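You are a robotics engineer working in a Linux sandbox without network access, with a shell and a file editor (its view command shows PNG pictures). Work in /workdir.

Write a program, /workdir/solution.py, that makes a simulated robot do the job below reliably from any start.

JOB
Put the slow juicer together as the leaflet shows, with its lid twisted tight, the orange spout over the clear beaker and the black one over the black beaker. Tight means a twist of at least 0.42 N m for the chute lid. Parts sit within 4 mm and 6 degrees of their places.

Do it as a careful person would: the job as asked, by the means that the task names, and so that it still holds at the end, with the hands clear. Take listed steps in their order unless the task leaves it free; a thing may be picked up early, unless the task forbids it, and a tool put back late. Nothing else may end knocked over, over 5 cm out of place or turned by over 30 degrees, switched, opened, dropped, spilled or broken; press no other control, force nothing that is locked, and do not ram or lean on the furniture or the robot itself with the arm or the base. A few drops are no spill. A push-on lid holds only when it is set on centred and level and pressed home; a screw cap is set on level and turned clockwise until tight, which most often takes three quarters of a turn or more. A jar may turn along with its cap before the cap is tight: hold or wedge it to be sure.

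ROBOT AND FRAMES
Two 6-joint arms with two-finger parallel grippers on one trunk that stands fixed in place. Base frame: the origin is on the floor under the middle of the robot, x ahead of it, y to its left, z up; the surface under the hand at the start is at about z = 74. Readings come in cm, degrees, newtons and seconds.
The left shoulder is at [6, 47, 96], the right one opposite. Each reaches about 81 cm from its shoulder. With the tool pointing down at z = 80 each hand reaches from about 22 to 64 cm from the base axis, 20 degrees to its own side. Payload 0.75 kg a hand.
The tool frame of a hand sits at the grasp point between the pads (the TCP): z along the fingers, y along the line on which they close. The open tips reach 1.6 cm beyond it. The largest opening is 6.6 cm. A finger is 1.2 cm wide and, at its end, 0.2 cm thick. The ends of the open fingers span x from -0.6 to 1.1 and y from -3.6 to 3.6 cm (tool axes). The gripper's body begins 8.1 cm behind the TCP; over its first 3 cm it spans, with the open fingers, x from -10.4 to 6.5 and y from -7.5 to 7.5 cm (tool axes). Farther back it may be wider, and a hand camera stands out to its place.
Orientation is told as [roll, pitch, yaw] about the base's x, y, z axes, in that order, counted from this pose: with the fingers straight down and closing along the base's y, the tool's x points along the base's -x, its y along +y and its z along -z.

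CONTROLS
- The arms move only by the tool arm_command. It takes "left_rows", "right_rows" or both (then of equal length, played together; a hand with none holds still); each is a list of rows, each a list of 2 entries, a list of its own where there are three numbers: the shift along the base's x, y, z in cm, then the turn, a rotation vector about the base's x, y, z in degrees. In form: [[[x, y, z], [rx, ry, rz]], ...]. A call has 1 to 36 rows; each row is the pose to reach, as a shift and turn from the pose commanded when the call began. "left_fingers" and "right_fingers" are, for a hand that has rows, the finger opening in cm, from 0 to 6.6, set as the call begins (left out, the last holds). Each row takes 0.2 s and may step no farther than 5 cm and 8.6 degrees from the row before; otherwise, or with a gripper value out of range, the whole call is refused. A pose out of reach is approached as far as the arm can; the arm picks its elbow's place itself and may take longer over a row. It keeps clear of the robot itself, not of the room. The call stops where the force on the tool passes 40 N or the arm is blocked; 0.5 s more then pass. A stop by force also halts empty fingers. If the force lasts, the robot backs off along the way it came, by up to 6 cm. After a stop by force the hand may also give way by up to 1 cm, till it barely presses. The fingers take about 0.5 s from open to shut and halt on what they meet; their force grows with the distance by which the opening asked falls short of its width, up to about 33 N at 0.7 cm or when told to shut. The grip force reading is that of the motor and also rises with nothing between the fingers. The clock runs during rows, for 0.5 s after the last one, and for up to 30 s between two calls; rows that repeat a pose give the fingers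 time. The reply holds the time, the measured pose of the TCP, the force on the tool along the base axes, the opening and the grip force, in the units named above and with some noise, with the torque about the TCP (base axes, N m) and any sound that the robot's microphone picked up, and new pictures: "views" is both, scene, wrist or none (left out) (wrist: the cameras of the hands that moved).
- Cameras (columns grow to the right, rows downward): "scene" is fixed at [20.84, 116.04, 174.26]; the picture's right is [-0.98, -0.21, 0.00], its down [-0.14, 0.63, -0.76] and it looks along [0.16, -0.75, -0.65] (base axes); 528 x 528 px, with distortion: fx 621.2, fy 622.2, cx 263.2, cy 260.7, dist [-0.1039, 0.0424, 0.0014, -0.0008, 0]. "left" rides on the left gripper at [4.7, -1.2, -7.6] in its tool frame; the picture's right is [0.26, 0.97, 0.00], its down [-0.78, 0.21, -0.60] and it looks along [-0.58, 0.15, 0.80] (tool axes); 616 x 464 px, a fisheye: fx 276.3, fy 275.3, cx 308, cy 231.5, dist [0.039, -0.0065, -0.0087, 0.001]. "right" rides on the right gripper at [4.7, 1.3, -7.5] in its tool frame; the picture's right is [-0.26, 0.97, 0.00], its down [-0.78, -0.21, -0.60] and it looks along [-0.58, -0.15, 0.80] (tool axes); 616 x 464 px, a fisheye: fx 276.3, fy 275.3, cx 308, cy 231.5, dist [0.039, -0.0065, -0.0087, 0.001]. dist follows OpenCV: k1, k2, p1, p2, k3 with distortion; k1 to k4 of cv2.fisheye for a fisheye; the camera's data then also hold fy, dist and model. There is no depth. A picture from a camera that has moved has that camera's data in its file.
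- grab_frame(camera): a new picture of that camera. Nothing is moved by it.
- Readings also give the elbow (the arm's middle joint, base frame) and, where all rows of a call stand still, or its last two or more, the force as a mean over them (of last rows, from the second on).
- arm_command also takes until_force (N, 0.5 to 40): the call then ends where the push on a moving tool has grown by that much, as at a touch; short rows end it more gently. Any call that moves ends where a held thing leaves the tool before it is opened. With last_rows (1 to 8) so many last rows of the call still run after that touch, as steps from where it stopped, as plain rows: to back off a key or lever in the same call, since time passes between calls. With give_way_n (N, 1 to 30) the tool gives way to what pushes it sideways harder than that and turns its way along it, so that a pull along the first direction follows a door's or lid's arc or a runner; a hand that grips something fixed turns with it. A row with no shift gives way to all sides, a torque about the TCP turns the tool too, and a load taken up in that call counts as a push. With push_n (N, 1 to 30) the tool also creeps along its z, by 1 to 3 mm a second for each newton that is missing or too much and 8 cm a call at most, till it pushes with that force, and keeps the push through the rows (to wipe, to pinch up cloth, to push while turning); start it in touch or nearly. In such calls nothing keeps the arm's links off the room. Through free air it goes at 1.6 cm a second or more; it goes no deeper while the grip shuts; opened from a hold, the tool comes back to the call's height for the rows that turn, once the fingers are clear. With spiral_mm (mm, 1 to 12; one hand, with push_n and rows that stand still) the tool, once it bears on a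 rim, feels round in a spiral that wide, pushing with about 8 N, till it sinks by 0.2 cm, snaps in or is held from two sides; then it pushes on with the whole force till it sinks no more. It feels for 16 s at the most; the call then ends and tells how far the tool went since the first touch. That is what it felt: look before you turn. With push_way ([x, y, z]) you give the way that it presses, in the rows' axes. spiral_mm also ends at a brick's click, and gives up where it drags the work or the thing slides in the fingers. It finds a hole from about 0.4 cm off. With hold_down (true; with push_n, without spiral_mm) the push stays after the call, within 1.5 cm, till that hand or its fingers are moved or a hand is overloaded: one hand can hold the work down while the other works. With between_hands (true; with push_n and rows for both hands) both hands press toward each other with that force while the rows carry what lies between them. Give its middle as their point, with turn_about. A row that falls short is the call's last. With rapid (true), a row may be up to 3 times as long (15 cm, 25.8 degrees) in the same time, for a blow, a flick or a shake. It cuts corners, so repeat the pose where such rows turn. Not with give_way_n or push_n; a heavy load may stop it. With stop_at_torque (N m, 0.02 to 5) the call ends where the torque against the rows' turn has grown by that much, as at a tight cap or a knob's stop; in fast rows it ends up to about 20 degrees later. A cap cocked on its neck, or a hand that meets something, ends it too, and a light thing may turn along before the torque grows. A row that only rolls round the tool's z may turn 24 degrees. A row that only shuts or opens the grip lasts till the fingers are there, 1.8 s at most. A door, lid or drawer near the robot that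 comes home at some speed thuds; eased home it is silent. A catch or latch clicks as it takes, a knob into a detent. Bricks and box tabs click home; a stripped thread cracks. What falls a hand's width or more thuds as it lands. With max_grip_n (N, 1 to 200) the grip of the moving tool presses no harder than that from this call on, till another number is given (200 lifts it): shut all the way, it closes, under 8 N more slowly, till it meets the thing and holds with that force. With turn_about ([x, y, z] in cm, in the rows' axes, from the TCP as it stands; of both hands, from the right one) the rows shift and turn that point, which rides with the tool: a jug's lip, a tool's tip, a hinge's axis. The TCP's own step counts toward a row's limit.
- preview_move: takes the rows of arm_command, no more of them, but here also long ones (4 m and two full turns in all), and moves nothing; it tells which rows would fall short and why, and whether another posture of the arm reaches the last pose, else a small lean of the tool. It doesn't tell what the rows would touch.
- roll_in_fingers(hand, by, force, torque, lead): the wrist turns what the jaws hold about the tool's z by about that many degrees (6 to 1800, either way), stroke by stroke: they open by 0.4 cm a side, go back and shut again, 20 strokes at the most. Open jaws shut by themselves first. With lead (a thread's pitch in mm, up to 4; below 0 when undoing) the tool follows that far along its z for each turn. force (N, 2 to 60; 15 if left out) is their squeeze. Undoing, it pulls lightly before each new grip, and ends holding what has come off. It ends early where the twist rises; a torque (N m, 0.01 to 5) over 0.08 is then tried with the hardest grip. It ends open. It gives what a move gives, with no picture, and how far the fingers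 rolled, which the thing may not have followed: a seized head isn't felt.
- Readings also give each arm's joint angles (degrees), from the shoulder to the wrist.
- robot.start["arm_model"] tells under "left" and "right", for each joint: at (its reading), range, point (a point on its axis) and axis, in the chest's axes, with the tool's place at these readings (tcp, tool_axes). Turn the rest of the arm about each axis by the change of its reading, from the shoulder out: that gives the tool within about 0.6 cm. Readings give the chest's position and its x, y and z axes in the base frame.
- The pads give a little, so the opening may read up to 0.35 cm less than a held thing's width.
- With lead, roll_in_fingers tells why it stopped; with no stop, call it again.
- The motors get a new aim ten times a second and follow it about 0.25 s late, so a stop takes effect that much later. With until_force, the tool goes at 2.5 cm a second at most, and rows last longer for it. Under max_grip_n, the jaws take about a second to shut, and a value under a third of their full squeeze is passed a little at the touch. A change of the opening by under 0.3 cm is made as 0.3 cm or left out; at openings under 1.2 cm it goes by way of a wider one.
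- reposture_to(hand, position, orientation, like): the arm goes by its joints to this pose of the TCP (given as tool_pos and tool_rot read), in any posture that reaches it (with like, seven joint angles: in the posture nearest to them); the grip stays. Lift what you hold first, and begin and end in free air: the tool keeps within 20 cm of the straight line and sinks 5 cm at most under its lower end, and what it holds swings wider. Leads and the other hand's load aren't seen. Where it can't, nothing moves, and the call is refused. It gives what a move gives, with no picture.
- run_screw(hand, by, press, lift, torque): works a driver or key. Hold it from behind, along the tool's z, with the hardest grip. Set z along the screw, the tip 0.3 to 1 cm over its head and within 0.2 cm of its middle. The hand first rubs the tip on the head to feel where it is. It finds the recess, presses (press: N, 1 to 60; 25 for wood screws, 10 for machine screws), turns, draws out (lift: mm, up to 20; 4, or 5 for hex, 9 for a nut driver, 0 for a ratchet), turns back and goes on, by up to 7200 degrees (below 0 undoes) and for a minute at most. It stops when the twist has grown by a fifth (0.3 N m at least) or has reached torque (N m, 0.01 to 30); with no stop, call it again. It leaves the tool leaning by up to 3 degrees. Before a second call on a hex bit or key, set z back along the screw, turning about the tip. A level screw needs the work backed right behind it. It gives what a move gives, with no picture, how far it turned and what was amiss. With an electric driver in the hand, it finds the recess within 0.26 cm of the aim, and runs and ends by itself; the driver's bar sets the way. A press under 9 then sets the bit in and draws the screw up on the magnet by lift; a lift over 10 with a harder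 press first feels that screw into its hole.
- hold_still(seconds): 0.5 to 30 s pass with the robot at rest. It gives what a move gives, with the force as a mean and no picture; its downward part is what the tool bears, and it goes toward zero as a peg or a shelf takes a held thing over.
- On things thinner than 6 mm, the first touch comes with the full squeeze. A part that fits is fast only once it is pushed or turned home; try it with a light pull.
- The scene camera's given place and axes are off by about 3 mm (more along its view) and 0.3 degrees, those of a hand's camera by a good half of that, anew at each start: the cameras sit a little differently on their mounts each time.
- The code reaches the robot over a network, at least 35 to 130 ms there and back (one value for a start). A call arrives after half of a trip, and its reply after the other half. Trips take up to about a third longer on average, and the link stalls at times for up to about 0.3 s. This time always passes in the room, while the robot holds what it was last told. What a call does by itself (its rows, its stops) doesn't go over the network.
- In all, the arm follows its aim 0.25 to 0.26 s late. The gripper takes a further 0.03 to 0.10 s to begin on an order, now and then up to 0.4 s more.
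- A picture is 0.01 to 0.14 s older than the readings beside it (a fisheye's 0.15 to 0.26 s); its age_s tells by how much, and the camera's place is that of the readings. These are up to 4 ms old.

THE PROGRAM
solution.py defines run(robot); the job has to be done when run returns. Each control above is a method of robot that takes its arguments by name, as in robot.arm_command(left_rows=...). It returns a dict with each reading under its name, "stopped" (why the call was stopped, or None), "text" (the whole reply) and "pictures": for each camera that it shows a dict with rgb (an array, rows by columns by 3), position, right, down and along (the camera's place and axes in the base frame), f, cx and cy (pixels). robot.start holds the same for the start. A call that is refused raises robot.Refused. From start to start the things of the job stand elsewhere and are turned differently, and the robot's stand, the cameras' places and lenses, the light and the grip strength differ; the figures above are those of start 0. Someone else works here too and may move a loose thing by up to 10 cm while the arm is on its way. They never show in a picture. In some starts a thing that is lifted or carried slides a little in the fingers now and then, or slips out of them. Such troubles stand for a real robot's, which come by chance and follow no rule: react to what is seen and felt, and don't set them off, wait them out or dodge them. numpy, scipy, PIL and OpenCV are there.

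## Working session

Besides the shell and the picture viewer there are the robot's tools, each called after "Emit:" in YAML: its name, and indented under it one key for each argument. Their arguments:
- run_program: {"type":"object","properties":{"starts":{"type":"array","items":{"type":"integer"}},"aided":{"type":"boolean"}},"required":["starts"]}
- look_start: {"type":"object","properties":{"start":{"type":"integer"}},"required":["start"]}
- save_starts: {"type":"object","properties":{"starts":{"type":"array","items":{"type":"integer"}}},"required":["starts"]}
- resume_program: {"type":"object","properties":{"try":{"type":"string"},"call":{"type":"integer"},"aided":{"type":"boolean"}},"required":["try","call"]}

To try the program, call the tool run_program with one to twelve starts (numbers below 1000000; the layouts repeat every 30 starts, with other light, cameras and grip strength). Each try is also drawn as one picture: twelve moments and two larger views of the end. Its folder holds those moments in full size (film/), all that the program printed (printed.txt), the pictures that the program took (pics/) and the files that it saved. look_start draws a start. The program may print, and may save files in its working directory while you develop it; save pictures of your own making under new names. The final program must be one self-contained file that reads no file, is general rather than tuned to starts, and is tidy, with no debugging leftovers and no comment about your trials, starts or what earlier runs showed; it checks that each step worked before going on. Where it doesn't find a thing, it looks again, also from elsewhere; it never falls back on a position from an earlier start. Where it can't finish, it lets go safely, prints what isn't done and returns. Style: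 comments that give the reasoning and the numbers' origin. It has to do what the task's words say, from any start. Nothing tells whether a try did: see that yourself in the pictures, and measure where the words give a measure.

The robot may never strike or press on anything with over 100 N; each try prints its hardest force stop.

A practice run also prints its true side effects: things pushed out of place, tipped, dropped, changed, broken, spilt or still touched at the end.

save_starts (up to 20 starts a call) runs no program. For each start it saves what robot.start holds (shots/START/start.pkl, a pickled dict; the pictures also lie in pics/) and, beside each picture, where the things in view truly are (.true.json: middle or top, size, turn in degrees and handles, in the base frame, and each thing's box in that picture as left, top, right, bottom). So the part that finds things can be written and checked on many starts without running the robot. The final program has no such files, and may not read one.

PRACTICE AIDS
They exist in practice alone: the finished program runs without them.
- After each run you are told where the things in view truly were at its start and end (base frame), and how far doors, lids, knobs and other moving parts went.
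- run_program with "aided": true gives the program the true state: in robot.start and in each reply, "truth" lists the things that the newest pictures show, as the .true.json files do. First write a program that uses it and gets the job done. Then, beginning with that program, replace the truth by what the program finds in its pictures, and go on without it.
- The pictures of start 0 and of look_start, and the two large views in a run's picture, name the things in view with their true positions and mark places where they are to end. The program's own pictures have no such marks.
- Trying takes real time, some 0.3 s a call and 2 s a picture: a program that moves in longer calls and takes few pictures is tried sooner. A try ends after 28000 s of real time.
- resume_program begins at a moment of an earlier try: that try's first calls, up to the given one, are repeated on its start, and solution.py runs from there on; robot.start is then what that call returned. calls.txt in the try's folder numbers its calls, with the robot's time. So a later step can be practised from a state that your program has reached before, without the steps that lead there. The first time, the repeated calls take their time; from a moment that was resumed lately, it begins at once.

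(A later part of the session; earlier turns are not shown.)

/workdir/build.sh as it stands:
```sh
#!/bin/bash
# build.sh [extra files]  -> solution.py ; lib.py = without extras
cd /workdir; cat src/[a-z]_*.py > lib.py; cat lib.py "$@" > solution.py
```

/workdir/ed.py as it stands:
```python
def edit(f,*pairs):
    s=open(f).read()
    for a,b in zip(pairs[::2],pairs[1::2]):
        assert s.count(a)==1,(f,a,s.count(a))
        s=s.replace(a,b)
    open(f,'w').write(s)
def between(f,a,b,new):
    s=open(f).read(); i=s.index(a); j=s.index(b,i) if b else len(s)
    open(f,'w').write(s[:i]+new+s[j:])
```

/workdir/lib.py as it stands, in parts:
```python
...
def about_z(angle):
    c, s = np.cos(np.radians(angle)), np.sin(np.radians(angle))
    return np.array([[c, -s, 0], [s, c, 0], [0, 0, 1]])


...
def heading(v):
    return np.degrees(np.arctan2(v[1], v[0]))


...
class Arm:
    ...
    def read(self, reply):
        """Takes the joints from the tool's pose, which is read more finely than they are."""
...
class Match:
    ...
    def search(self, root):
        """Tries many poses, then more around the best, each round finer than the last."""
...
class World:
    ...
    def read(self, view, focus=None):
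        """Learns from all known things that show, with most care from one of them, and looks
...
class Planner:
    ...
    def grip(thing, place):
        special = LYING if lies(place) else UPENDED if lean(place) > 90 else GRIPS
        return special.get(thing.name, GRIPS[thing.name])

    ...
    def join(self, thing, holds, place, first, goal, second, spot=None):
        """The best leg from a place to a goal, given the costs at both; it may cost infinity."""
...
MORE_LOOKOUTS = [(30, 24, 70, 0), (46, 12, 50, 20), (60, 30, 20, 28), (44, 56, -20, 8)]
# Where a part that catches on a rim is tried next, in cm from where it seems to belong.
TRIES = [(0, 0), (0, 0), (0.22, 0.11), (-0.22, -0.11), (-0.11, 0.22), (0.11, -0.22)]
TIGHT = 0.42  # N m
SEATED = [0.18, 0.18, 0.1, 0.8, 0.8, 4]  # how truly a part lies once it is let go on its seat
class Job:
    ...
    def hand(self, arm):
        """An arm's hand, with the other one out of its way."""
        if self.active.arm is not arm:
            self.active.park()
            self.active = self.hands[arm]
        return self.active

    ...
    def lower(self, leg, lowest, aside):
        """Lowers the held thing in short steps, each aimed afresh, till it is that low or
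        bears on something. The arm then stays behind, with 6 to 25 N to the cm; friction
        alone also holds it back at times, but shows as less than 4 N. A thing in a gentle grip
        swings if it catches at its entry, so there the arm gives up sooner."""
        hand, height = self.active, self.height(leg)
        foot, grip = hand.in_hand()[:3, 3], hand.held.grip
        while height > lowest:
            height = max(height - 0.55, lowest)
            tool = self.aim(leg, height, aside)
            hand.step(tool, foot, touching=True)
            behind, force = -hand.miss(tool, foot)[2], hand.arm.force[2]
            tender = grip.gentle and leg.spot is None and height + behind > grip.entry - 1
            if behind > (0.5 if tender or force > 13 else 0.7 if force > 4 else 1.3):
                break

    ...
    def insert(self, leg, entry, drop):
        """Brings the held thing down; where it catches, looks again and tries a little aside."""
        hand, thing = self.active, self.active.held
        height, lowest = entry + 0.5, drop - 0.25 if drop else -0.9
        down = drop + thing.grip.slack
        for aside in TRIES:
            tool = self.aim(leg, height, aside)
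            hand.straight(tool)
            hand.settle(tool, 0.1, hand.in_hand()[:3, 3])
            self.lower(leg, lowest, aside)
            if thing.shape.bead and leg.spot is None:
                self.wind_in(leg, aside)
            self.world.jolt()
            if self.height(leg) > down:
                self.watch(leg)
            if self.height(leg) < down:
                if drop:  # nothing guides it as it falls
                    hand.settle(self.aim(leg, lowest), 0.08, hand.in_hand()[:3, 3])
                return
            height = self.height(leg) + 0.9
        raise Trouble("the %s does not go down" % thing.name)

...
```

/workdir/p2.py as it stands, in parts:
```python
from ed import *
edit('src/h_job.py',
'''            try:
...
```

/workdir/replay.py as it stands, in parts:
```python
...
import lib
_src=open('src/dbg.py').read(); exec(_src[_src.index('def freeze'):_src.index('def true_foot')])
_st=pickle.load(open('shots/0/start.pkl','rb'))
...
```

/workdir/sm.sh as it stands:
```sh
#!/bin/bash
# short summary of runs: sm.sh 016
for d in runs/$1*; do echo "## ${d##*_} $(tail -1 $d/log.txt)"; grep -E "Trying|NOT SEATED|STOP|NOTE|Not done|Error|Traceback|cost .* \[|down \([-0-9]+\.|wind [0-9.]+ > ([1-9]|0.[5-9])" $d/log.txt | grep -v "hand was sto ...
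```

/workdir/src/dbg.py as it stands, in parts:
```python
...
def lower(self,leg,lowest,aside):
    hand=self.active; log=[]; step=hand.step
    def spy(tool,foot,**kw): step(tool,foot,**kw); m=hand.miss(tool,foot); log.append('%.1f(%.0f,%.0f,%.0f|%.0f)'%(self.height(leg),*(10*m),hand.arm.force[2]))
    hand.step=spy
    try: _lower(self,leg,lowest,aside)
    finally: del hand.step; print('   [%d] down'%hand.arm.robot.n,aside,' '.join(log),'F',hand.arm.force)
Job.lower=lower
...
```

```bash
cd /workdir; cat > t24.py <<'EOF'
import glob,re,sys
import numpy as np
from collections import defaultdict
R=defaultdict(list); first=defaultdict(lambda:[0,0]); free=defaultdict(list)
for d in sorted(sum([glob.glob('runs/%s_start*'%r) for r in sys.argv[1:]],[])):
    try: L=open(d+'/log.txt').read().split('\n')
    except: continue
    cur=None; downs=[]
    for i,l in enumerate(L):
        if l.startswith('== [') and 'stroke' not in l: cur=l.split(']')[1].split(':')[0].strip(); side=l.split(':')[1].split()[0]; spot='lean' in l; downs=[]
        if cur and not spot and ' down (' in l:
            aside=eval(re.search(r'down (\(.*?\))',l).group(1)); steps=re.findall(r'(-?[\d.]+)\((-?\d+),(-?\d+),(-?\d+)\|(-?\d+)\)',l)
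            downs.append((aside,np.array(steps,float)))
        if cur and '  SEATED' in l and downs:
            t=eval(re.search(r'true (\[.*?\])',l).group(1)); sh=np.array([6,47 if side=='left' else -47]); u=np.array(t[:2])-sh; u/=np.linalg.norm(u); v=np.array([-u[1],u[0]])
            first[cur][0]+=1; first[cur][1]+=len(downs)>1
            if len(downs)>2: print(d[5:],cur,side,len(downs),'success aside radial %.2f tang %.2f'%(np.dot(downs[-1][0],u),np.dot(downs[-1][0],v)),'stuck at',[s[-1,0] for a,s in downs[:-1]])
            s=downs[0][1]
            for k,row in enumerate(s[:2]):
                if row[4]<5: free[cur,k].append((-np.dot(row[1:3],u)/10,np.dot(row[1:3],v)/10,-row[3]/10))
            downs=[]
print(dict(first))
for k,v in free.items(): v=np.array(v); print(k,len(v),'outward/tang/lag mean',v.mean(0).round(3),'sd',v.std(0).round(3),'slope %.2f'%np.polyfit(v[:,2],v[:,0],1)[0])
EOF
python t24.py 025 026 027 028 031 033 039 041
```

```text
027_start84 chamber left 5 success aside radial -0.24 tang 0.07 stuck at [np.float64(0.6), np.float64(1.0), np.float64(0.8), np.float64(0.9)]
039_start132 pulp beaker left 5 success aside radial -0.24 tang 0.07 stuck at [np.float64(0.6), np.float64(0.5), np.float64(0.7), np.float64(0.7)]
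039_start132 chamber left 4 success aside radial -0.05 tang -0.24 stuck at [np.float64(0.6), np.float64(1.0), np.float64(0.7)]
039_start132 funnel left 5 success aside radial -0.24 tang 0.05 stuck at [np.float64(1.2), np.float64(1.3), np.float64(1.2), np.float64(1.3)]
041_start138 cage left 4 success aside radial -0.12 tang -0.21 stuck at [np.float64(6.9), np.float64(6.9), np.float64(7.0)]
041_start141 seal left 5 success aside radial -0.23 tang 0.07 stuck at [np.float64(4.5), np.float64(5.5), np.float64(5.3), np.float64(3.7)]
041_start147 seal left 5 success aside radial -0.23 tang 0.07 stuck at [np.float64(3.5), np.float64(3.6), np.float64(3.6), np.float64(3.7)]
{'auger': [60, 0], 'pulp beaker': [60, 9], 'juice beaker': [59, 9], 'seal': [58, 4], 'chamber': [58, 5], 'cage': [58, 1], 'strainer': [58, 1], 'lid': [58, 2], 'funnel': [58, 2], 'pusher': [57, 2]}
('auger', 0) 60 outward/tang/lag mean [ 0.036 -0.008  0.157] sd [0.13  0.067 0.238] slope 0.44
('auger', 1) 60 outward/tang/lag mean [0.031 0.009 0.098] sd [0.099 0.078 0.169] slope 0.32
('pulp beaker', 0) 53 outward/tang/lag mean [-0.003  0.005  0.051] sd [0.118 0.067 0.14 ] slope 0.62
('juice beaker', 0) 55 outward/tang/lag mean [-0.015  0.018  0.035] sd [0.102 0.076 0.171] slope 0.45
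('seal', 0) 58 outward/tang/lag mean [-0.003  0.003  0.074] sd [0.085 0.066 0.165] slope 0.34
('seal', 1) 57 outward/tang/lag mean [ 0.013 -0.002  0.098] sd [0.089 0.053 0.137] slope 0.42
('chamber', 0) 58 outward/tang/lag mean [0.053 0.001 0.167] sd [0.135 0.076 0.225] slope 0.46
('chamber', 1) 58 outward/tang/lag mean [0.024 0.006 0.09 ] sd [0.115 0.074 0.204] slope 0.36
('cage', 0) 58 outward/tang/lag mean [ 0.028 -0.016  0.117] sd [0.109 0.072 0.261] slope 0.27
('cage', 1) 58 outward/tang/lag mean [ 0.034 -0.022  0.121] sd [0.106 0.084 0.261] slope 0.32
('strainer', 0) 58 outward/tang/lag mean [ 0.026 -0.008  0.134] sd [0.086 0.078 0.25 ] slope 0.23
('strainer', 1) 58 outward/tang/lag mean [ 0.02  -0.001  0.129] sd [0.105 0.095 0.251] slope 0.32
('lid', 0) 58 outward/tang/lag mean [0.01 0.01 0.11] sd [0.115 0.072 0.214] slope 0.37
('lid', 1) 58 outward/tang/lag mean [0.046 0.023 0.117] sd [0.122 0.076 0.205] slope 0.43
('funnel', 0) 58 outward/tang/lag mean [ 0.024 -0.008  0.105] sd [0.081 0.075 0.234] slope 0.16
('funnel', 1) 54 outward/tang/lag mean [-0.    -0.032  0.119] sd [0.07  0.05  0.188] slope 0.24
('pusher', 0) 51 outward/tang/lag mean [0.044 0.005 0.139] sd [0.086 0.084 0.254] slope 0.23
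('pusher', 1) 54 outward/tang/lag mean [ 0.02  -0.01   0.144] sd [0.09  0.085 0.227] slope 0.12
('pulp beaker', 1) 18 outward/tang/lag mean [ 0.015 -0.01   0.094] sd [0.071 0.063 0.07 ] slope 0.51
('juice beaker', 1) 17 outward/tang/lag mean [-0.054  0.013  0.112] sd [0.082 0.037 0.083] slope 0.58
```

```bash
cd /workdir; cat > p4.py <<'EOF'
from ed import *
edit('src/h_job.py',
'''# Where a part that catches on a rim is tried next, in cm from where it seems to belong.
TRIES = [(0, 0), (0, 0), (0.22, 0.11), (-0.22, -0.11), (-0.11, 0.22), (0.11, -0.22)]
''','''# Where a part is tried as long as it catches on a rim, in cm from where it seems to belong:
# towards the shoulder, and across. An arm that is held back in going down gives way outwards,
# by about 0.4 of that, so the nearer side comes first.
TRIES = [(0.04, 0), (0.12, 0), (0.24, 0), (0.1, 0.22), (0.1, -0.22), (-0.2, 0)]
''',
'''        for aside in TRIES:
''','''        inwards = about_z(heading(hand.arm.shoulder - leg.setting[:3, 3]))
        for aside in TRIES @ inwards[:2, :2].T:
''',
'''leg.spot is None and height + behind > grip.entry - 1
''','''leg.spot is None and 0 < grip.entry - height - behind < 1
''')
edit('src/dbg.py',
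'''hand.arm.robot.n,aside,' '.join(log)''','''hand.arm.robot.n,'(0, 0)' if np.hypot(*aside)<.06 else '(%.2f, %.2f)'%tuple(aside),' '.join(log)''')
EOF
python p4.py; ./build.sh src/dbg.py; awk 'length>100' lib.py; python - <<'EOF'
from lib import *
print(TRIES @ about_z(heading(np.array([6,47,96])-[53,-2,90]))[:2,:2].T)
EOF
grep -n "def insert" -A26 src/h_job.py
```

```text
[[-0.02768901  0.02886726]
 [-0.08306702  0.08660179]
 [-0.16613404  0.17320358]
 [-0.22799246 -0.08012138]
 [ 0.08954743  0.2244577 ]
 [ 0.13844504 -0.14433631]]
185:    def insert(self, leg, entry, drop):
186-        """Brings the held thing down; where it catches, looks again and tries a little aside."""
187-        hand, thing = self.active, self.active.held
188-        height, lowest = entry + 0.5, drop - 0.25 if drop else -0.9
189-        down = drop + thing.grip.slack
190-        inwards = about_z(heading(hand.arm.shoulder - leg.setting[:3, 3]))
191-        for aside in TRIES @ inwards[:2, :2].T:
192-            tool = self.aim(leg, height, aside)
193-            hand.straight(tool)
194-            hand.settle(tool, 0.1, hand.in_hand()[:3, 3])
195-            self.lower(leg, lowest, aside)
196-            if thing.shape.bead and leg.spot is None:
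197-                self.wind_in(leg, aside)
198-            self.world.jolt()
199-            if self.height(leg) > down:
200-                self.watch(leg)
201-            if self.height(leg) < down:
202-                if drop:  # nothing guides it as it falls
203-                    hand.settle(self.aim(leg, lowest), 0.08, hand.in_hand()[:3, 3])
204-                return
205-            height = self.height(leg) + 0.9
206-        raise Trouble("the %s does not go down" % thing.name)
207-
208-    def set_down(self, thing, leg):
209-        hand, grip, world = self.active, thing.grip, self.world
210-        entry, drop = (grip.entry, grip.drop) if leg.spot is None else (0.3, 0)
211-        self.watch(leg)
```

Emit:
run_program:
  starts: [150,151,152,153,154,155,156,157,158,159,160,161]
  aided: true

```text
start 150: the program ran to its end; ended at 582 s after 453 calls; force stops 0; side effects: none; picture: runs/042_start150/film.png
truly, at the start (base frame, cm): juice beaker middle [44.0, -38.0, 77.3], turned 17.0 degrees; pulp beaker middle [38.2, 21.1, 77.3], turned 124.0 degrees; shaft seal middle [43.4, 36.8, 74.5], turned -70.0 degrees; juicing chamber middle [53.6, 26.9, 77.7], turned -5.0 degrees; wiper cage middle [51.3, -25.1, 77.2], turned -90.0 degrees; strainer cone middle [54.9, -39.0, 77.4], turned 152.0 degrees; auger middle [31.2, -19.7, 77.8], turned 73.0 degrees; feed funnel middle [34.5, 3.1, 75.7], turned 175.0 degrees; food pusher middle [63.9, -18.2, 77.9], turned 125.0 degrees; chute lid middle [44.0, 48.1, 77.3], turned 119.0 degrees; slow juicer base middle [48.0, -2.0, 80.7], turned -90.0 degrees
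truly, at the end (base frame, cm): juice beaker middle [48.0, -11.1, 78.5], turned 178.0 degrees; pulp beaker middle [48.0, 7.1, 78.5], turned -20.0 degrees; juicing chamber middle [48.0, -2.1, 87.2], turned -93.0 degrees; feed funnel middle [48.1, -2.1, 97.3], turned -167.0 degrees; food pusher middle [48.2, -2.0, 96.4], turned 175.0 degrees; chute lid middle [48.0, -2.1, 93.5], turned -137.0 degrees
END calls 453 t 582

start 151: the program ran to its end; ended at 611 s after 463 calls; force stops 0; side effects: none; picture: runs/042_start151/film.png
truly, at the start (base frame, cm): juice beaker middle [29.0, -25.7, 77.3], turned -127.0 degrees; pulp beaker middle [55.3, 64.7, 77.3], turned 173.0 degrees; shaft seal middle [24.4, 34.2, 74.5], turned 156.0 degrees; juicing chamber middle [44.2, 46.1, 77.7], turned -89.0 degrees; wiper cage middle [28.4, 7.2, 77.2], turned -78.0 degrees; strainer cone middle [63.0, -15.5, 77.4], turned 102.0 degrees; auger middle [44.5, -0.9, 77.8], turned 155.0 degrees; feed funnel middle [57.1, 26.5, 75.7], turned 86.0 degrees; food pusher middle [53.9, 13.0, 77.9], turned 22.0 degrees; chute lid middle [36.2, 64.5, 77.3], turned 55.0 degrees; slow juicer base middle [43.0, 18.0, 80.7], turned -90.0 degrees
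truly, at the end (base frame, cm): juice beaker middle [43.0, 8.9, 78.5], turned 132.0 degrees; pulp beaker middle [43.0, 27.1, 78.5], turned 2.0 degrees; juicing chamber middle [43.2, 18.0, 87.2], turned -90.0 degrees; feed funnel middle [43.1, 18.0, 97.3], turned 65.0 degrees; food pusher middle [43.2, 18.1, 96.4], turned 153.0 degrees; chute lid middle [43.2, 18.0, 93.5], turned 145.0 degrees; long post middle [48.0, -75.5, 81.7], turned -90.0 degrees; long post middle [48.0, -80.5, 81.7], turned -90.0 degrees
END calls 463 t 611

start 152: the program ran to its end; ended at 609 s after 488 calls; force stops 0; side effects: none; picture: runs/042_start152/film.png
truly, at the start (base frame, cm): juice beaker middle [38.2, -29.8, 77.3], turned 7.0 degrees; pulp beaker middle [59.1, 50.0, 77.3], turned -157.0 degrees; shaft seal middle [48.6, 47.3, 74.5], turned 0.0 degrees; juicing chamber middle [51.6, 34.1, 77.7], turned -78.0 degrees; wiper cage middle [55.3, -21.9, 77.2], turned 117.0 degrees; strainer cone middle [36.1, -4.6, 77.4], turned -163.0 degrees; auger middle [43.9, -18.9, 77.8], turned 106.0 degrees; feed funnel middle [35.0, 33.3, 75.7], turned 67.0 degrees; food pusher middle [35.0, -21.5, 77.9], turned -139.0 degrees; chute lid middle [38.0, 54.5, 77.3], turned 112.0 degrees; slow juicer base middle [53.0, 8.0, 80.7], turned -90.0 degrees
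truly, at the end (base frame, cm): juice beaker middle [53.0, -1.1, 78.5], turned -64.0 degrees; pulp beaker middle [53.0, 17.1, 78.5], turned 160.0 degrees; juicing chamber middle [53.1, 8.0, 87.2], turned -91.0 degrees; feed funnel middle [53.0, 8.0, 97.3], turned -9.0 degrees; food pusher middle [53.0, 8.0, 96.4], turned -70.0 degrees; chute lid middle [53.1, 8.0, 93.5], turned 112.0 degrees
END calls 488 t 609

start 153: the program ran to its end; ended at 579 s after 438 calls; force stops 0; side effects: none; picture: runs/042_start153/film.png
truly, at the start (base frame, cm): juice beaker middle [29.7, -36.1, 77.3], turned -119.0 degrees; pulp beaker middle [47.8, 45.2, 77.3], turned 22.0 degrees; shaft seal middle [58.3, 13.8, 74.5], turned 93.0 degrees; juicing chamber middle [48.7, 27.0, 77.7], turned -90.0 degrees; wiper cage middle [66.9, -13.4, 77.2], turned 83.0 degrees; strainer cone middle [41.0, -42.1, 77.4], turned -85.0 degrees; auger middle [35.6, -5.8, 77.8], turned -102.0 degrees; feed funnel middle [33.4, 32.3, 75.7], turned 151.0 degrees; food pusher middle [52.3, -36.1, 77.9], turned 93.0 degrees; chute lid middle [35.6, 52.2, 77.3], turned -106.0 degrees
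truly, at the end (base frame, cm): juice beaker middle [48.1, -6.1, 78.5], turned 171.0 degrees; pulp beaker middle [48.1, 12.1, 78.5], turned -157.0 degrees; juicing chamber middle [47.9, 3.1, 87.2], turned -91.0 degrees; feed funnel middle [48.0, 3.1, 97.3], turned 64.0 degrees; food pusher middle [47.9, 3.0, 96.4], turned -137.0 degrees; chute lid middle [47.9, 3.1, 93.5], turned -18.0 degrees
END calls 438 t 579

start 154: the program ran to its end; ended at 961 s after 875 calls; force stops 0; side effects: none; picture: runs/042_start154/film.png
truly, at the start (base frame, cm): juice beaker middle [29.9, -33.2, 77.3], turned 31.0 degrees; pulp beaker middle [34.5, 27.2, 77.3], turned 129.0 degrees; shaft seal middle [55.1, 33.9, 74.5], turned -112.0 degrees; juicing chamber middle [46.2, 23.3, 77.7], turned 89.0 degrees; wiper cage middle [62.6, -30.4, 77.2], turned 90.0 degrees; strainer cone middle [31.5, -17.7, 77.4], turned 37.0 degrees; auger middle [39.0, -37.4, 77.8], turned 161.0 degrees; feed funnel middle [31.9, 6.9, 75.7], turned -91.0 degrees; food pusher middle [42.3, -52.1, 77.9], turned -29.0 degrees; chute lid middle [40.6, 42.9, 77.3], turned 113.0 degrees
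truly, at the end (base frame, cm): juice beaker middle [48.1, -16.2, 78.5], turned -30.0 degrees; pulp beaker middle [48.1, 2.0, 78.5], turned -137.0 degrees; shaft seal middle [48.1, -7.1, 84.0], turned -74.0 degrees; juicing chamber middle [32.5, 21.6, 77.7], turned -126.0 degrees; wiper cage middle [62.6, -30.4, 77.2], turned 90.0 degrees; strainer cone middle [31.5, -17.7, 77.4], turned 37.0 degrees; auger middle [39.0, -37.4, 77.8], turned 161.0 degrees; feed funnel middle [31.9, 6.9, 75.7], turned -91.0 degrees; food pusher middle [42.3, -52.1, 77.9], turned -29.0 degrees; chute lid middle [40.6, 42.9, 77.3], turned 113.0 degrees
END calls 875 t 961

start 155: the program ran to its end; ended at 681 s after 533 calls; force stops 0; side effects: none; picture: runs/042_start155/film.png
truly, at the start (base frame, cm): juice beaker middle [62.2, -34.0, 77.3], turned -143.0 degrees; pulp beaker middle [58.9, 50.4, 77.3], turned -2.0 degrees; shaft seal middle [38.8, 14.2, 74.5], turned -21.0 degrees; juicing chamber middle [56.4, 30.7, 77.7], turned -85.0 degrees; wiper cage middle [38.0, 0.9, 77.2], turned -61.0 degrees; strainer cone middle [49.9, -29.9, 77.4], turned 53.0 degrees; auger middle [55.3, -18.7, 77.8], turned -18.0 degrees; feed funnel middle [42.7, 27.0, 75.7], turned 165.0 degrees; food pusher middle [64.5, -17.4, 77.9], turned -173.0 degrees; chute lid middle [36.6, 45.9, 77.3], turned 6.0 degrees; slow juicer base middle [53.0, 3.0, 80.7], turned -90.0 degrees
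truly, at the end (base frame, cm): juice beaker middle [53.1, -6.1, 78.5], turned -53.0 degrees; pulp beaker middle [53.1, 12.2, 78.5], turned -92.0 degrees; juicing chamber middle [53.1, 3.0, 87.2], turned -92.0 degrees; feed funnel middle [53.1, 3.0, 97.3], turned 95.0 degrees; food pusher middle [53.2, 3.0, 96.4], turned 100.0 degrees; chute lid middle [53.1, 3.0, 93.5], turned 112.0 degrees
END calls 533 t 681

start 156: the program ran to its end; ended at 606 s after 482 calls; force stops 0; side effects: none; picture: runs/042_start156/film.png
truly, at the start (base frame, cm): juice beaker middle [55.1, -20.4, 77.3], turned 88.0 degrees; pulp beaker middle [58.9, 49.1, 77.3], turned -146.0 degrees; shaft seal middle [46.3, 37.0, 74.5], turned -137.0 degrees; juicing chamber middle [61.7, 36.5, 77.7], turned -175.0 degrees; wiper cage middle [44.8, -36.9, 77.2], turned 78.0 degrees; strainer cone middle [65.8, -25.4, 77.4], turned 40.0 degrees; auger middle [32.8, -7.8, 77.8], turned 118.0 degrees; feed funnel middle [38.4, 5.5, 75.7], turned 4.0 degrees; food pusher middle [57.9, -10.8, 77.9], turned -39.0 degrees; chute lid middle [40.8, 52.8, 77.3], turned -156.0 degrees; slow juicer base middle [53.0, 8.0, 80.7], turned -90.0 degrees
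truly, at the end (base frame, cm): juice beaker middle [53.0, -1.3, 78.5], turned 85.0 degrees; pulp beaker middle [53.1, 17.1, 78.5], turned 114.0 degrees; juicing chamber middle [53.1, 8.0, 87.2], turned -92.0 degrees; feed funnel middle [53.1, 8.1, 97.3], turned -16.0 degrees; food pusher middle [53.1, 8.1, 96.4], turned -65.0 degrees; chute lid middle [53.1, 8.0, 93.5], turned -57.0 degrees
END calls 482 t 606

start 157: the program ran to its end; ended at 588 s after 449 calls; force stops 0; side effects: none; picture: runs/042_start157/film.png
truly, at the start (base frame, cm): juice beaker middle [30.8, -30.8, 77.3], turned 161.0 degrees; pulp beaker middle [61.0, 41.6, 77.3], turned -108.0 degrees; shaft seal middle [33.4, 30.8, 74.5], turned -47.0 degrees; juicing chamber middle [55.8, 24.4, 77.7], turned -122.0 degrees; wiper cage middle [48.8, -28.9, 77.2], turned -138.0 degrees; strainer cone middle [68.0, -13.1, 77.4], turned -104.0 degrees; auger middle [41.3, -50.4, 77.8], turned 129.0 degrees; feed funnel middle [32.5, 11.7, 75.7], turned -118.0 degrees; food pusher middle [34.0, -12.4, 77.9], turned 130.0 degrees; chute lid middle [46.4, 46.9, 77.3], turned -138.0 degrees; slow juicer base middle [48.0, -2.0, 80.7], turned -90.0 degrees
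truly, at the end (base frame, cm): juice beaker middle [48.0, -11.1, 78.5], turned 92.0 degrees; pulp beaker middle [48.1, 7.1, 78.5], turned 132.0 degrees; juicing chamber middle [48.1, -2.1, 87.2], turned -92.0 degrees; feed funnel middle [48.1, -2.0, 97.3], turned -75.0 degrees; food pusher middle [48.0, -2.0, 96.4], turned 40.0 degrees; chute lid middle [48.1, -2.1, 93.5], turned -31.0 degrees
END calls 449 t 588

start 158: the program ran to its end; ended at 576 s after 447 calls; force stops 0; side effects: none; picture: runs/042_start158/film.png
truly, at the start (base frame, cm): juice beaker middle [53.3, -34.8, 77.3], turned -23.0 degrees; pulp beaker middle [51.2, 57.5, 77.3], turned -105.0 degrees; shaft seal middle [35.0, 46.8, 74.5], turned -69.0 degrees; juicing chamber middle [57.7, 35.5, 77.7], turned -139.0 degrees; wiper cage middle [62.8, -12.6, 77.2], turned -157.0 degrees; strainer cone middle [47.3, -19.7, 77.4], turned 21.0 degrees; auger middle [34.8, -10.1, 77.8], turned -125.0 degrees; feed funnel middle [33.2, 20.3, 75.7], turned 89.0 degrees; food pusher middle [29.1, -33.5, 77.9], turned -126.0 degrees; chute lid middle [34.8, 57.7, 77.3], turned 85.0 degrees; slow juicer base middle [48.0, 8.0, 80.7], turned -90.0 degrees
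truly, at the end (base frame, cm): juice beaker middle [48.0, -1.1, 78.5], turned -43.0 degrees; pulp beaker middle [48.0, 17.1, 78.5], turned 54.0 degrees; juicing chamber middle [48.1, 7.9, 87.2], turned -93.0 degrees; feed funnel middle [48.1, 8.0, 97.3], turned 25.0 degrees; food pusher middle [48.1, 8.0, 96.4], turned 133.0 degrees; chute lid middle [48.1, 7.9, 93.5], turned 164.0 degrees
END calls 447 t 576

start 159: the program ran to its end; ended at 567 s after 445 calls; force stops 0; side effects: none; picture: runs/042_start159/film.png
truly, at the start (base frame, cm): juice beaker middle [26.1, -30.3, 77.3], turned 103.0 degrees; pulp beaker middle [54.9, 38.8, 77.3], turned 111.0 degrees; shaft seal middle [30.4, 28.7, 74.5], turned 152.0 degrees; juicing chamber middle [44.0, 23.4, 77.7], turned -99.0 degrees; wiper cage middle [60.6, -17.5, 77.2], turned -46.0 degrees; strainer cone middle [48.4, -36.0, 77.4], turned -57.0 degrees; auger middle [30.6, -46.3, 77.8], turned 55.0 degrees; feed funnel middle [28.6, 13.2, 75.7], turned -127.0 degrees; food pusher middle [30.6, -7.8, 77.9], turned -138.0 degrees; chute lid middle [31.2, 42.2, 77.3], turned -83.0 degrees; slow juicer base middle [43.0, -2.0, 80.7], turned -90.0 degrees
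truly, at the end (base frame, cm): juice beaker middle [43.1, -11.1, 78.5], turned 44.0 degrees; pulp beaker middle [43.0, 7.1, 78.5], turned 101.0 degrees; juicing chamber middle [43.1, -2.0, 87.2], turned -91.0 degrees; feed funnel middle [43.1, -2.0, 97.3], turned -101.0 degrees; food pusher middle [43.1, -1.9, 96.4], turned -49.0 degrees; chute lid middle [43.1, -2.0, 93.5], turned -85.0 degrees
END calls 445 t 567

start 160: the program ran to its end; ended at 580 s after 430 calls; force stops 0; side effects: none; picture: runs/042_start160/film.png
truly, at the start (base frame, cm): juice beaker middle [31.2, -27.2, 77.3], turned 91.0 degrees; pulp beaker middle [45.7, 58.2, 77.3], turned 136.0 degrees; shaft seal middle [50.2, 14.1, 74.5], turned -142.0 degrees; juicing chamber middle [43.0, 40.2, 77.7], turned -68.0 degrees; wiper cage middle [56.8, -3.2, 77.2], turned 149.0 degrees; strainer cone middle [49.2, -26.4, 77.4], turned -117.0 degrees; auger middle [26.6, -10.7, 77.8], turned 115.0 degrees; feed funnel middle [24.0, 21.9, 75.7], turned -157.0 degrees; food pusher middle [24.3, 0.5, 77.9], turned 78.0 degrees; chute lid middle [23.4, 50.3, 77.3], turned -90.0 degrees; slow juicer base middle [38.0, 13.0, 80.7], turned -90.0 degrees
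truly, at the end (base frame, cm): juice beaker middle [38.1, 3.9, 78.5], turned -115.0 degrees; pulp beaker middle [38.0, 22.1, 78.5], turned -74.0 degrees; juicing chamber middle [38.1, 13.0, 87.2], turned -92.0 degrees; feed funnel middle [38.1, 13.0, 97.3], turned -22.0 degrees; food pusher middle [38.1, 13.1, 96.4], turned 150.0 degrees; chute lid middle [38.1, 13.0, 93.5], turned -22.0 degrees; juicer leaflet middle [62.8, 40.1, 87.3], turned -92.0 degrees; long post middle [43.0, -80.5, 81.7], turned -90.0 degrees
END calls 430 t 580

start 161: the program ran to its end; ended at 539 s after 431 calls; force stops 0; side effects: none; picture: runs/042_start161/film.png
truly, at the start (base frame, cm): juice beaker middle [33.7, -23.9, 77.3], turned 98.0 degrees; pulp beaker middle [44.8, 66.0, 77.3], turned 65.0 degrees; shaft seal middle [59.4, 59.2, 74.5], turned -70.0 degrees; juicing chamber middle [47.6, 34.7, 77.7], turned 1.0 degrees; wiper cage middle [25.4, 18.5, 77.2], turned 179.0 degrees; strainer cone middle [47.7, -20.3, 77.4], turned -168.0 degrees; auger middle [28.3, -14.4, 77.8], turned 28.0 degrees; feed funnel middle [28.9, 34.7, 75.7], turned -1.0 degrees; food pusher middle [43.8, -6.8, 77.9], turned 63.0 degrees; chute lid middle [30.8, 50.8, 77.3], turned 81.0 degrees; slow juicer base middle [43.0, 13.0, 80.7], turned -90.0 degrees
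truly, at the end (base frame, cm): juice beaker middle [43.0, 3.9, 78.5], turned 27.0 degrees; pulp beaker middle [43.1, 22.2, 78.5], turned 15.0 degrees; juicing chamber middle [43.0, 12.9, 87.2], turned -92.0 degrees; feed funnel middle [43.1, 12.9, 97.3], turned 45.0 degrees; food pusher middle [42.9, 12.9, 96.4], turned 71.0 degrees; chute lid middle [43.0, 12.9, 93.5], turned 68.0 degrees; long post middle [48.0, -80.5, 81.7], turned -90.0 degrees
END calls 431 t 539
```

```bash
cd /workdir; export OMP_NUM_THREADS=1; ./sm.sh 042 110 5;  awk '/== .*chamber/{f=1} f' runs/042_start154/log.txt | sed -E 's/; the commanded pose.*//; s/ +/ /g' | cut -c1-220 | head -75
```

```text
## start150 END calls 453 t 582
Trying again: the chamber has moved
  [134] STOPPED stopped in row 4 (left hand): the held thing left the tool
Trying again: the left hand did not get there: stopped in row 4 (left hand): the held thing left the tool
0.47 0.55 0.46 0.46 0.54 0.61 0.65 
## start151 END calls 463 t 611
   NOT SEATED chamber off [-0.01  0.53  0.68] lean 9.4 yaw 5.0 | true [43.6, 18.1, 88.0] tilt 10 yaw -85.0
0.46 0.43 0.53 0.55 0.54 0.56 0.90 
## start152 END calls 488 t 609
Trying again: the pulp beaker has moved
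   [138] down (-0.09, 0.08) 4.3(-1,1,-2|-1) 3.7(1,1,-2|-2) 3.2(-0,0,-2|3) 2.4(0,-0,1|4) 1.7(0,-0,2|3) 1.3(1,-0
== [263] auger: right tilt 20 az 116>90 cost 1.3 [35.20  0.20] lean 0
0.57 0.59 0.64 0.65 0.69 0.67 0.65 
## start153 END calls 438 t 579
0.57 0.66 0.69 0.72 0.66 0.69 0.82 
## start154 END calls 875 t 961
   [188] down (-0.07, 0.10) 2.1(-1,0,-6|-6) 1.4(-0,-1,-4|-4) 1.1(-3,-2,-6|-2) 1.1(-2,-0,-12|11) F [-7.40  9.90
   [199] down (-0.14, 0.20) 2.1(-1,-0,-6|-5) 1.8(-1,3,-8|2) 1.0(1,2,-6|6) 1.1(-2,3,-12|10) F [-6.50  7.10  9.6
   [207] down (-0.24, -0.04) 1.5(0,-1,-2|-4) 1.1(0,-2,-3|-4) 1.2(-2,2,-9|6) F [-3.50  3.70  5.60]
   [216] down (0.12, 0.21) 2.2(-0,-0,-6|-7) 2.0(-2,1,-9|1) 1.0(-1,0,-4|1) 0.9(-1,2,-9|5) F [-9.70  8.40  4.80]
   [223] down (0.11, -0.16) 1.7(0,-0,-4|-3) 1.1(1,-0,-3|4) 1.2(0,2,-10|11) F [-7.20  9.80 11.00]

## start155 END calls 533 t 681
   [392] down (-0.08, 0.09) 2.2(-1,1,-5|2) 1.3(-1,-1,-2|-1) 1.2(-0,1,-6|3) 0.2(-1,1,-2|10) 0.2(-2,2,-7|12) F [
   NOT SEATED funnel off [-0.11 -0.24  0.49] lean 10.7 yaw 24.7 | true [52.8, 3.0, 97.7] tilt 11 yaw 101.0
Trying again: the right hand can't reach there
== [442] pusher: right tilt 41 az 50>-17 cost 1.2 [35.80  0.20] lean 0
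Trying again: the pusher has swung in the fingers
0.64 0.65 0.66 0.68 0.80 0.76 0.98 
## start156 END calls 482 t 606
   [92] down (-0.09, -0.08) 1.6(-1,-1,-4|-2) 1.0(-2,-0,-4|-2) 0.3(-0,1,-2|-1) 0.1(-1,-0,-6|1) 0.1(-2,-1,-10|5)
== [413] pusher: right tilt 20 az 39>70 cost 1.0 [37.00  2.00] lean 0
0.58 0.67 0.60 0.60 0.63 0.63 0.64 
## start157 END calls 449 t 588
   [405] down (-0.08, 0.09) 1.7(-1,0,-3|1) 0.7(-1,-1,1|1) 0.4(0,0,-1|1) 0.2(-0,1,-4|2) 0.2(-1,1,-10|6) F [ 9.0
0.61 0.66 0.69 0.64 0.73 0.83 0.55 
## start158 END calls 447 t 576
0.38 0.55 0.71 0.70 0.59 0.69 1.15 
## start159 END calls 445 t 567
0.54 0.55 0.60 0.63 0.65 0.57 0.90 
## start160 END calls 430 t 580
   [121] down (-0.08, 0.09) 4.0(0,-1,-2|-2) 3.3(-0,-0,-0|3) 2.6(-0,-1,1|2) 2.2(-0,-1,-0|2) 1.7(-0,-1,-1|3) 1.2
0.47 0.51 0.55 0.53 0.62 0.61 0.96 
## start161 END calls 431 t 539
0.22 0.40 0.64 0.55 0.63 0.70 0.84 
== [148] chamber: left tilt 51 az 68>-109 cost 8.8 
 [152] t238 look l:cham88/87 | rel [-1.92 30.32 3.74] lean 0.1 err [-0.12 0.02 -0.01] truelean 0 yaw 88.9/89.0
 [155] t240 look l:cham92/92 | rel [-1.90 30.28 3.74] lean 0.1 err [-0.10 -0.02 -0.01] truelean 0 yaw 89.1/89.0
 [162] t249 look l:cham80/74 | rel [-2.02 30.73 6.53] lean 3.9 err [-0.22 0.23 -0.52] truelean 3 yaw 83.9/87.0 w0.62
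 [166] t261 look l:seal100/88 cham87/91 | rel [ 7.48 5.45 20.43] lean 0.4 err [ 0.18 -0.15 -0.32] truelean 6 yaw -92.1/-88.0 w0.60
 [169] t267 look l:cham86/82 | rel [ 0.04 -0.16 17.94] lean 2.6 err [ 0.24 -0.46 -0.71] truelean 6 yaw -93.8/-87.0 w0.57
 [179] down (0, 0) 4.2(1,-0,-1|-5) 3.8(1,0,-3|-3) 3.0(-0,-2,-1|-3) 2.6(-0,-2,-2|-3) 2.0(-0,0,-2|2) 1.2(-0,-1,1|4) 1.2(-2,0,-5|7) 1.2(-1,1,-11|10) F [-8.30 9.20 10.20]
 [181] t279 look l:cham86/81 | rel [ 0.13 -0.10 14.25] lean 1.0 err [ 0.33 -0.50 -0.80] truelean 11 yaw -89.3/-82.0 w0.52
 [188] down (-0.07, 0.10) 2.1(-1,0,-6|-6) 1.4(-0,-1,-4|-4) 1.1(-3,-2,-6|-2) 1.1(-2,-0,-12|11) F [-7.40 9.90 10.70]
 [190] t287 look l:cham78/84 | rel [ 0.10 0.10 14.29] lean 0.9 err [ 0.40 -0.50 -0.86] truelean 12 yaw -88.9/-81.0 w0.52
 [199] down (-0.14, 0.20) 2.1(-1,-0,-6|-5) 1.8(-1,3,-8|2) 1.0(1,2,-6|6) 1.1(-2,3,-12|10) F [-6.50 7.10 9.60]
 [201] t297 look l:cham80/84 | rel [ 0.12 -0.16 14.23] lean 0.6 err [ 0.42 -0.56 -1.02] truelean 12 yaw -90.3/-82.0 w0.49
 [207] down (-0.24, -0.04) 1.5(0,-1,-2|-4) 1.1(0,-2,-3|-4) 1.2(-2,2,-9|6) F [-3.50 3.70 5.60]
 [209] t304 look l:cham78/75 | rel [-0.11 -0.27 14.38] lean 2.2 err [ 0.59 -0.67 -0.97] truelean 13 yaw -90.2/-82.0 w0.49
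 [216] down (0.12, 0.21) 2.2(-0,-0,-6|-7) 2.0(-2,1,-9|1) 1.0(-1,0,-4|1) 0.9(-1,2,-9|5) F [-9.70 8.40 4.80]
 [218] t312 look l:cham81/80 | rel [ 0.25 0.06 14.13] lean 1.3 err [ 0.55 -0.54 -1.02] truelean 12 yaw -89.2/-81.0 w0.49
 [223] down (0.11, -0.16) 1.7(0,-0,-4|-3) 1.1(1,-0,-3|4) 1.2(0,2,-10|11) F [-7.20 9.80 11.00]
 [225] t318 look l:cham83/89 | rel [ 0.13 -0.35 14.41] lean 1.1 err [ 0.63 -0.65 -0.94] truelean 13 yaw -89.0/-81.0 w0.49
Trying again: the chamber does not go down
== [227] chamber: left tilt 58 az -90>-91 cost 3.2 
 [229] t323 look l:cham80/81 | rel [-0.09 -0.38 15.98] lean 0.8 err [ 0.61 -0.68 -1.07] truelean 13 yaw -89.5/-81.0 w0.49
 [232] t327 look l:base96/99 juic86/74 seal100/93 cham74/81 | rel [10.31 6.81 20.05] lean 0.4 err [ 0.51 -0.69 -1.00] truelean 13 yaw -90.2/-81.0 w0.49
 [235] t332 look l:cham78/76 | rel [-0.13 -0.10 18.58] lean 0.3 err [ 0.67 -0.60 -1.07] truelean 13 yaw -89.1/-81.0 w0.47
 [244] down (0, 0) 3.9(1,-0,1|2) 3.7(0,-0,-2|2) 3.1(-1,0,-1|2) 2.4(-0,-0,-0|2) 1.8(0,-0,0|2) 1.3(0,-0,0|3) 1.1(0,2,-4|4) 1.1(0,2,-9|8) F [-4.10 4.80 8.40]
 [246] t341 look l:cham77/77 | rel [-0.06 -0.27 14.29] lean 0.7 err [ 0.64 -0.77 -1.06] truelean 13 yaw -92.0/-84.0 w0.47
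 [252] down (-0.07, 0.10) 1.5(1,-1,-1|-5) 1.6(-0,-0,-8|-4) 1.0(-1,-1,-7|7) 1.0(-2,1,-12|15) F [-9.70 12.00 14.90]
 [254] t348 look l:cham83/82 | rel [ 0.15 0.14 14.33] lean 2.4 err [ 0.65 -0.76 -1.02] truelean 15 yaw -88.9/-81.0 w0.47
 [264] down (-0.14, 0.20) 2.4(-0,0,-6|-5) 1.4(-1,0,-1|0) 1.0(-2,1,-3|2) 1.0(-2,2,-9|7) F [-5.50 4.90 6.90]
 [266] t359 look l:cham76/75 | rel [-0.04 0.03 14.17] lean 0.8 err [ 0.56 -0.67 -1.08] truelean 13 yaw -90.2/-82.0 w0.47
 [271] down (-0.24, -0.04) 1.6(-1,-1,-3|-5) 1.1(-1,-1,-4|-4) 1.1(0,1,-9|5) F [-0.30 1.20 5.20]
 [273] t365 look l:cham77/72 | rel [-0.67 -0.41 14.07] lean 3.5 err [ 0.23 -0.91 -1.28] truelean 14 yaw -93.0/-81.0 w0.47
 [280] down (0.12, 0.21) 1.7(-1,0,-4|-4) 1.2(-0,-1,-5|-5) 1.0(-1,-1,-8|7) F [-7.70 6.70 6.70]
 [282] t374 look l:cham77/76 | rel [ 0.18 0.44 14.21] lean 1.4 err [ 0.28 -0.86 -1.24] truelean 16 yaw -88.6/-76.0 w0.47
 [291] down (0.11, -0.16) 1.1(2,2,-1|0) 0.9(-0,1,-5|3) 1.0(-1,2,-10|7) F [-8.50 9.80 7.30]
 [293] t384 look l:cham78/73 | rel [ 0.15 -0.48 14.17] lean 0.6 err [ 0.15 -0.88 -1.28] truelean 14 yaw -91.0/-78.0 w0.47
Trying again: the chamber does not go down
== [295] chamber: left tilt 61 az -89>-87 cost 3.8 
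 [297] t389 look l:cham72/65 | rel [-0.02 -0.43 15.61] lean 1.6 err [ 0.18 -1.03 -1.34] truelean 13 yaw -92.0/-79.0 w0.47
 [300] t393 look l:base91/98 cham73/69 | rel [ 9.83 8.17 19.73] lean 0.4 err [ 0.23 -0.73 -1.22] truelean 15 yaw -88.2/-76.0 w0.47
 [303] t398 look l:cham69/67 | rel [-0.45 -0.56 18.99] lean 0.2 err [ 0.25 -1.06 -1.26] truelean 15 yaw -91.7/-78.0 w0.47
 [317] down (0, 0) 4.1(-1,1,-2|2) 3.4(-0,1,-1|2) 2.7(0,0,-0|2) 2.2(1,0,-0|2) 1.9(-1,1,-3|2) 1.1(-0,0,-1|3) 0.9(-1,1,-4|5) 1.0(-2,2,-10|10) F [-2.90 4.20 10.10]
 [319] t411 look l:cham83/75 | rel [ 0.19 -0.03 14.24] lean 1.3 err [ 0.29 -1.03 -1.31] truelean 16 yaw -89.6/-77.0 w0.47
 [325] down (-0.07, 0.10) 2.1(-0,1,-7|-5) 1.3(-0,1,-4|0) 1.0(-1,2,-6|6) 0.9(-1,3,-11|8) F [-9.80 10.70 8.10]
 [327] t418 look l:cham77/77 | rel [ 0.10 -0.10 14.13] lean 0.4 err [ 0.30 -1.00 -1.32] truelean 15 yaw -90.0/-78.0 w0.47
 [336] down (-0.14, 0.20) 1.7(-0,-1,-4|-5) 1.2(-0,-1,-4|1) 0.9(-0,0,-7|6) F [-4.80 5.90 6.50]
 [338] t428 look l:cham74/70 | rel [-0.24 0.21 14.09] lean 0.7 err [ 0.26 -0.99 -1.36] truelean 16 yaw -89.9/-78.0 w0.47
 [348] down (-0.24, -0.05) 2.2(1,0,-5|-6) 1.7(-3,1,-5|1) 0.9(1,1,-2|3) 0.9(-0,2,-8|9) F [-9.10 11.20 9.20]
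 [350] t438 look l:cham78/72 | rel [-0.14 -0.24 14.20] lean 0.9 err [ 0.26 -0.94 -1.25] truelean 15 yaw -90.3/-78.0 w0.47
 [360] down (0.12, 0.21) 2.1(-1,0,-6|-6) 1.4(-1,1,-4|2) 1.0(-1,2,-5|5) 1.0(-1,2,-11|10) F [-9.40 9.60 9.80]
 [362] t448 look l:cham75/70 | rel [ 0.21 -0.04 14.18] lean 0.5 err [ 0.21 -0.94 -1.27] truelean 15 yaw -90.5/-78.0 w0.47
 [367] down (0.12, -0.16) 1.9(0,-0,-6|-5) 1.0(-1,0,-3|1) 1.1(-2,2,-10|7) F [-7.30 9.00 7.10]
 [369] t454 look l:cham70/69 | rel [ 0.74 -0.45 14.34] lean 0.7 err [ 0.74 -1.05 -1.21] truelean 16 yaw -93.1/-77.0 w0.47
Trying again: the chamber does not go down
== [371] chamber: left tilt 61 az -87>-84 cost 4.0 
 [373] t460 look l:cham78/74 | rel [ 0.42 -0.52 15.76] lean 1.9 err [ 0.62 -1.22 -1.39] truelean 15 yaw -94.1/-77.0 w0.47
 [376] t464 look l:base87/95 seal94/94 cham71/67 | rel [ 9.26 8.38 19.85] lean 0.5 err [ 0.66 -1.22 -1.30] truelean 14 yaw -90.5/-73.0 w0.47
 [379] t469 look l:cham74/73 | rel [-0.42 -0.38 18.77] lean 0.5 err [ 0.88 -1.28 -1.28] truelean 15 yaw -90.7/-73.0 w0.47
 [390] down (0, 0) 4.2(-0,0,-2|2) 3.2(0,-2,2|-0) 3.0(0,0,-1|1) 2.6(-1,1,-3|0) 1.7(0,1,1|3) 1.4(-0,0,-2|1) 1.0(-0,1,-3|2) 0.8(-1,1,-7|6) F [-0.20 -0.10 5.90]
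 [392] t480 look l:cham75/75 | rel [ 0.10 0.10 13.96] lean 0.6 err [ 0.90 -1.10 -1.39] truelean 15 yaw -89.7/-73.0 w0.47
 [401] down (-0.07, 0.10) 1.9(-0,-0,-6|-6) 1.2(0,1,-5|2) 0.8(0,2,-6|3) 0.7(-0,4,-11|10) F [-6.90 8.00 9.50]
 [403] t490 look l:cham81/78 | rel [-0.30 0.20 14.04] lean 0.9 err [ 0.50 -0.70 -1.41] truelean 16 yaw -89.4/-74.0 w0.47
 [408] down (-0.14, 0.20) 1.8(-2,-0,-6|-7) 1.1(-1,1,-3|2) 0.9(-0,2,-7|7) F [-10.10 10.00 6.70]
 [410] t496 look l:cham86/82 | rel [-0.25 -0.13 14.07] lean 0.8 err [ 0.35 -0.83 -1.38] truelean 15 yaw -90.4/-74.0 w0.47
 [416] down (-0.24, -0.04) 1.9(-1,1,-7|-5) 1.1(0,0,-5|3) 1.0(-1,2,-9|8) F [-3.00 4.50 8.20]
 [418] t503 look l:cham84/84 | rel [-0.20 -0.25 14.25] lean 1.5 err [ 0.40 -0.95 -1.40] truelean 16 yaw -90.7/-75.0 w0.47
 [429] down (0.12, 0.21) 2.5(0,-0,-5|-4) 1.6(0,0,-1|2) 1.0(0,1,-1|1) 0.9(-0,2,-5|3) 1.0(-2,3,-11|8) F [-6.60 8.90 7.70]
 [431] t515 look l:cham80/80 | rel [ 0.28 -0.10 14.20] lean 0.8 err [ 0.28 -0.90 -1.35] truelean 16 yaw -91.5/-75.0 w0.47
 [436] down (0.11, -0.16) 2.0(-1,2,-7|-5) 0.9(0,1,-2|2) 1.0(-1,1,-8|6) F [-1.80 3.00 5.70]
 [438] t521 look l:cham74/71 | rel [ 0.16 -0.29 14.22] lean 0.7 err [ 0.36 -0.89 -1.33] truelean 15 yaw -89.7/-74.0 w0.47
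Trying again: the chamber does not go down
== [440] chamber: left tilt 60 az -83>-83 cost 3.9 
 [442] t526 look l:cham74/73 | rel [ 0.05 -0.28 16.23] lean 1.5 err [ 0.35 -0.88 -1.32] truelean 15 yaw -89.1/-74.0 w0.47
 [445] t531 look l:juic84/77 cham73/69 | rel [ 9.17 8.22 20.22] lean 0.4 err [ 0.27 -0.68 -1.23] truelean 14 yaw -89.6/-74.0 w0.47
 [448] t536 look l:cham70/70 | rel [-0.17 -0.19 18.93] lean 0.5 err [ 0.33 -0.69 -1.22] truelean 14 yaw -89.7/-75.0 w0.47
 [457] down (0, 0) 3.9(0,0,1|3) 3.5(-0,0,-1|2) 2.8(1,0,0|2) 2.3(-0,-0,1|2) 1.9(-1,-0,-1|3) 1.3(0,0,-1|1) 1.0(1,2,-3|3) 1.0(0,2,-8|7) F [-1.70 2.20 6.60]
```

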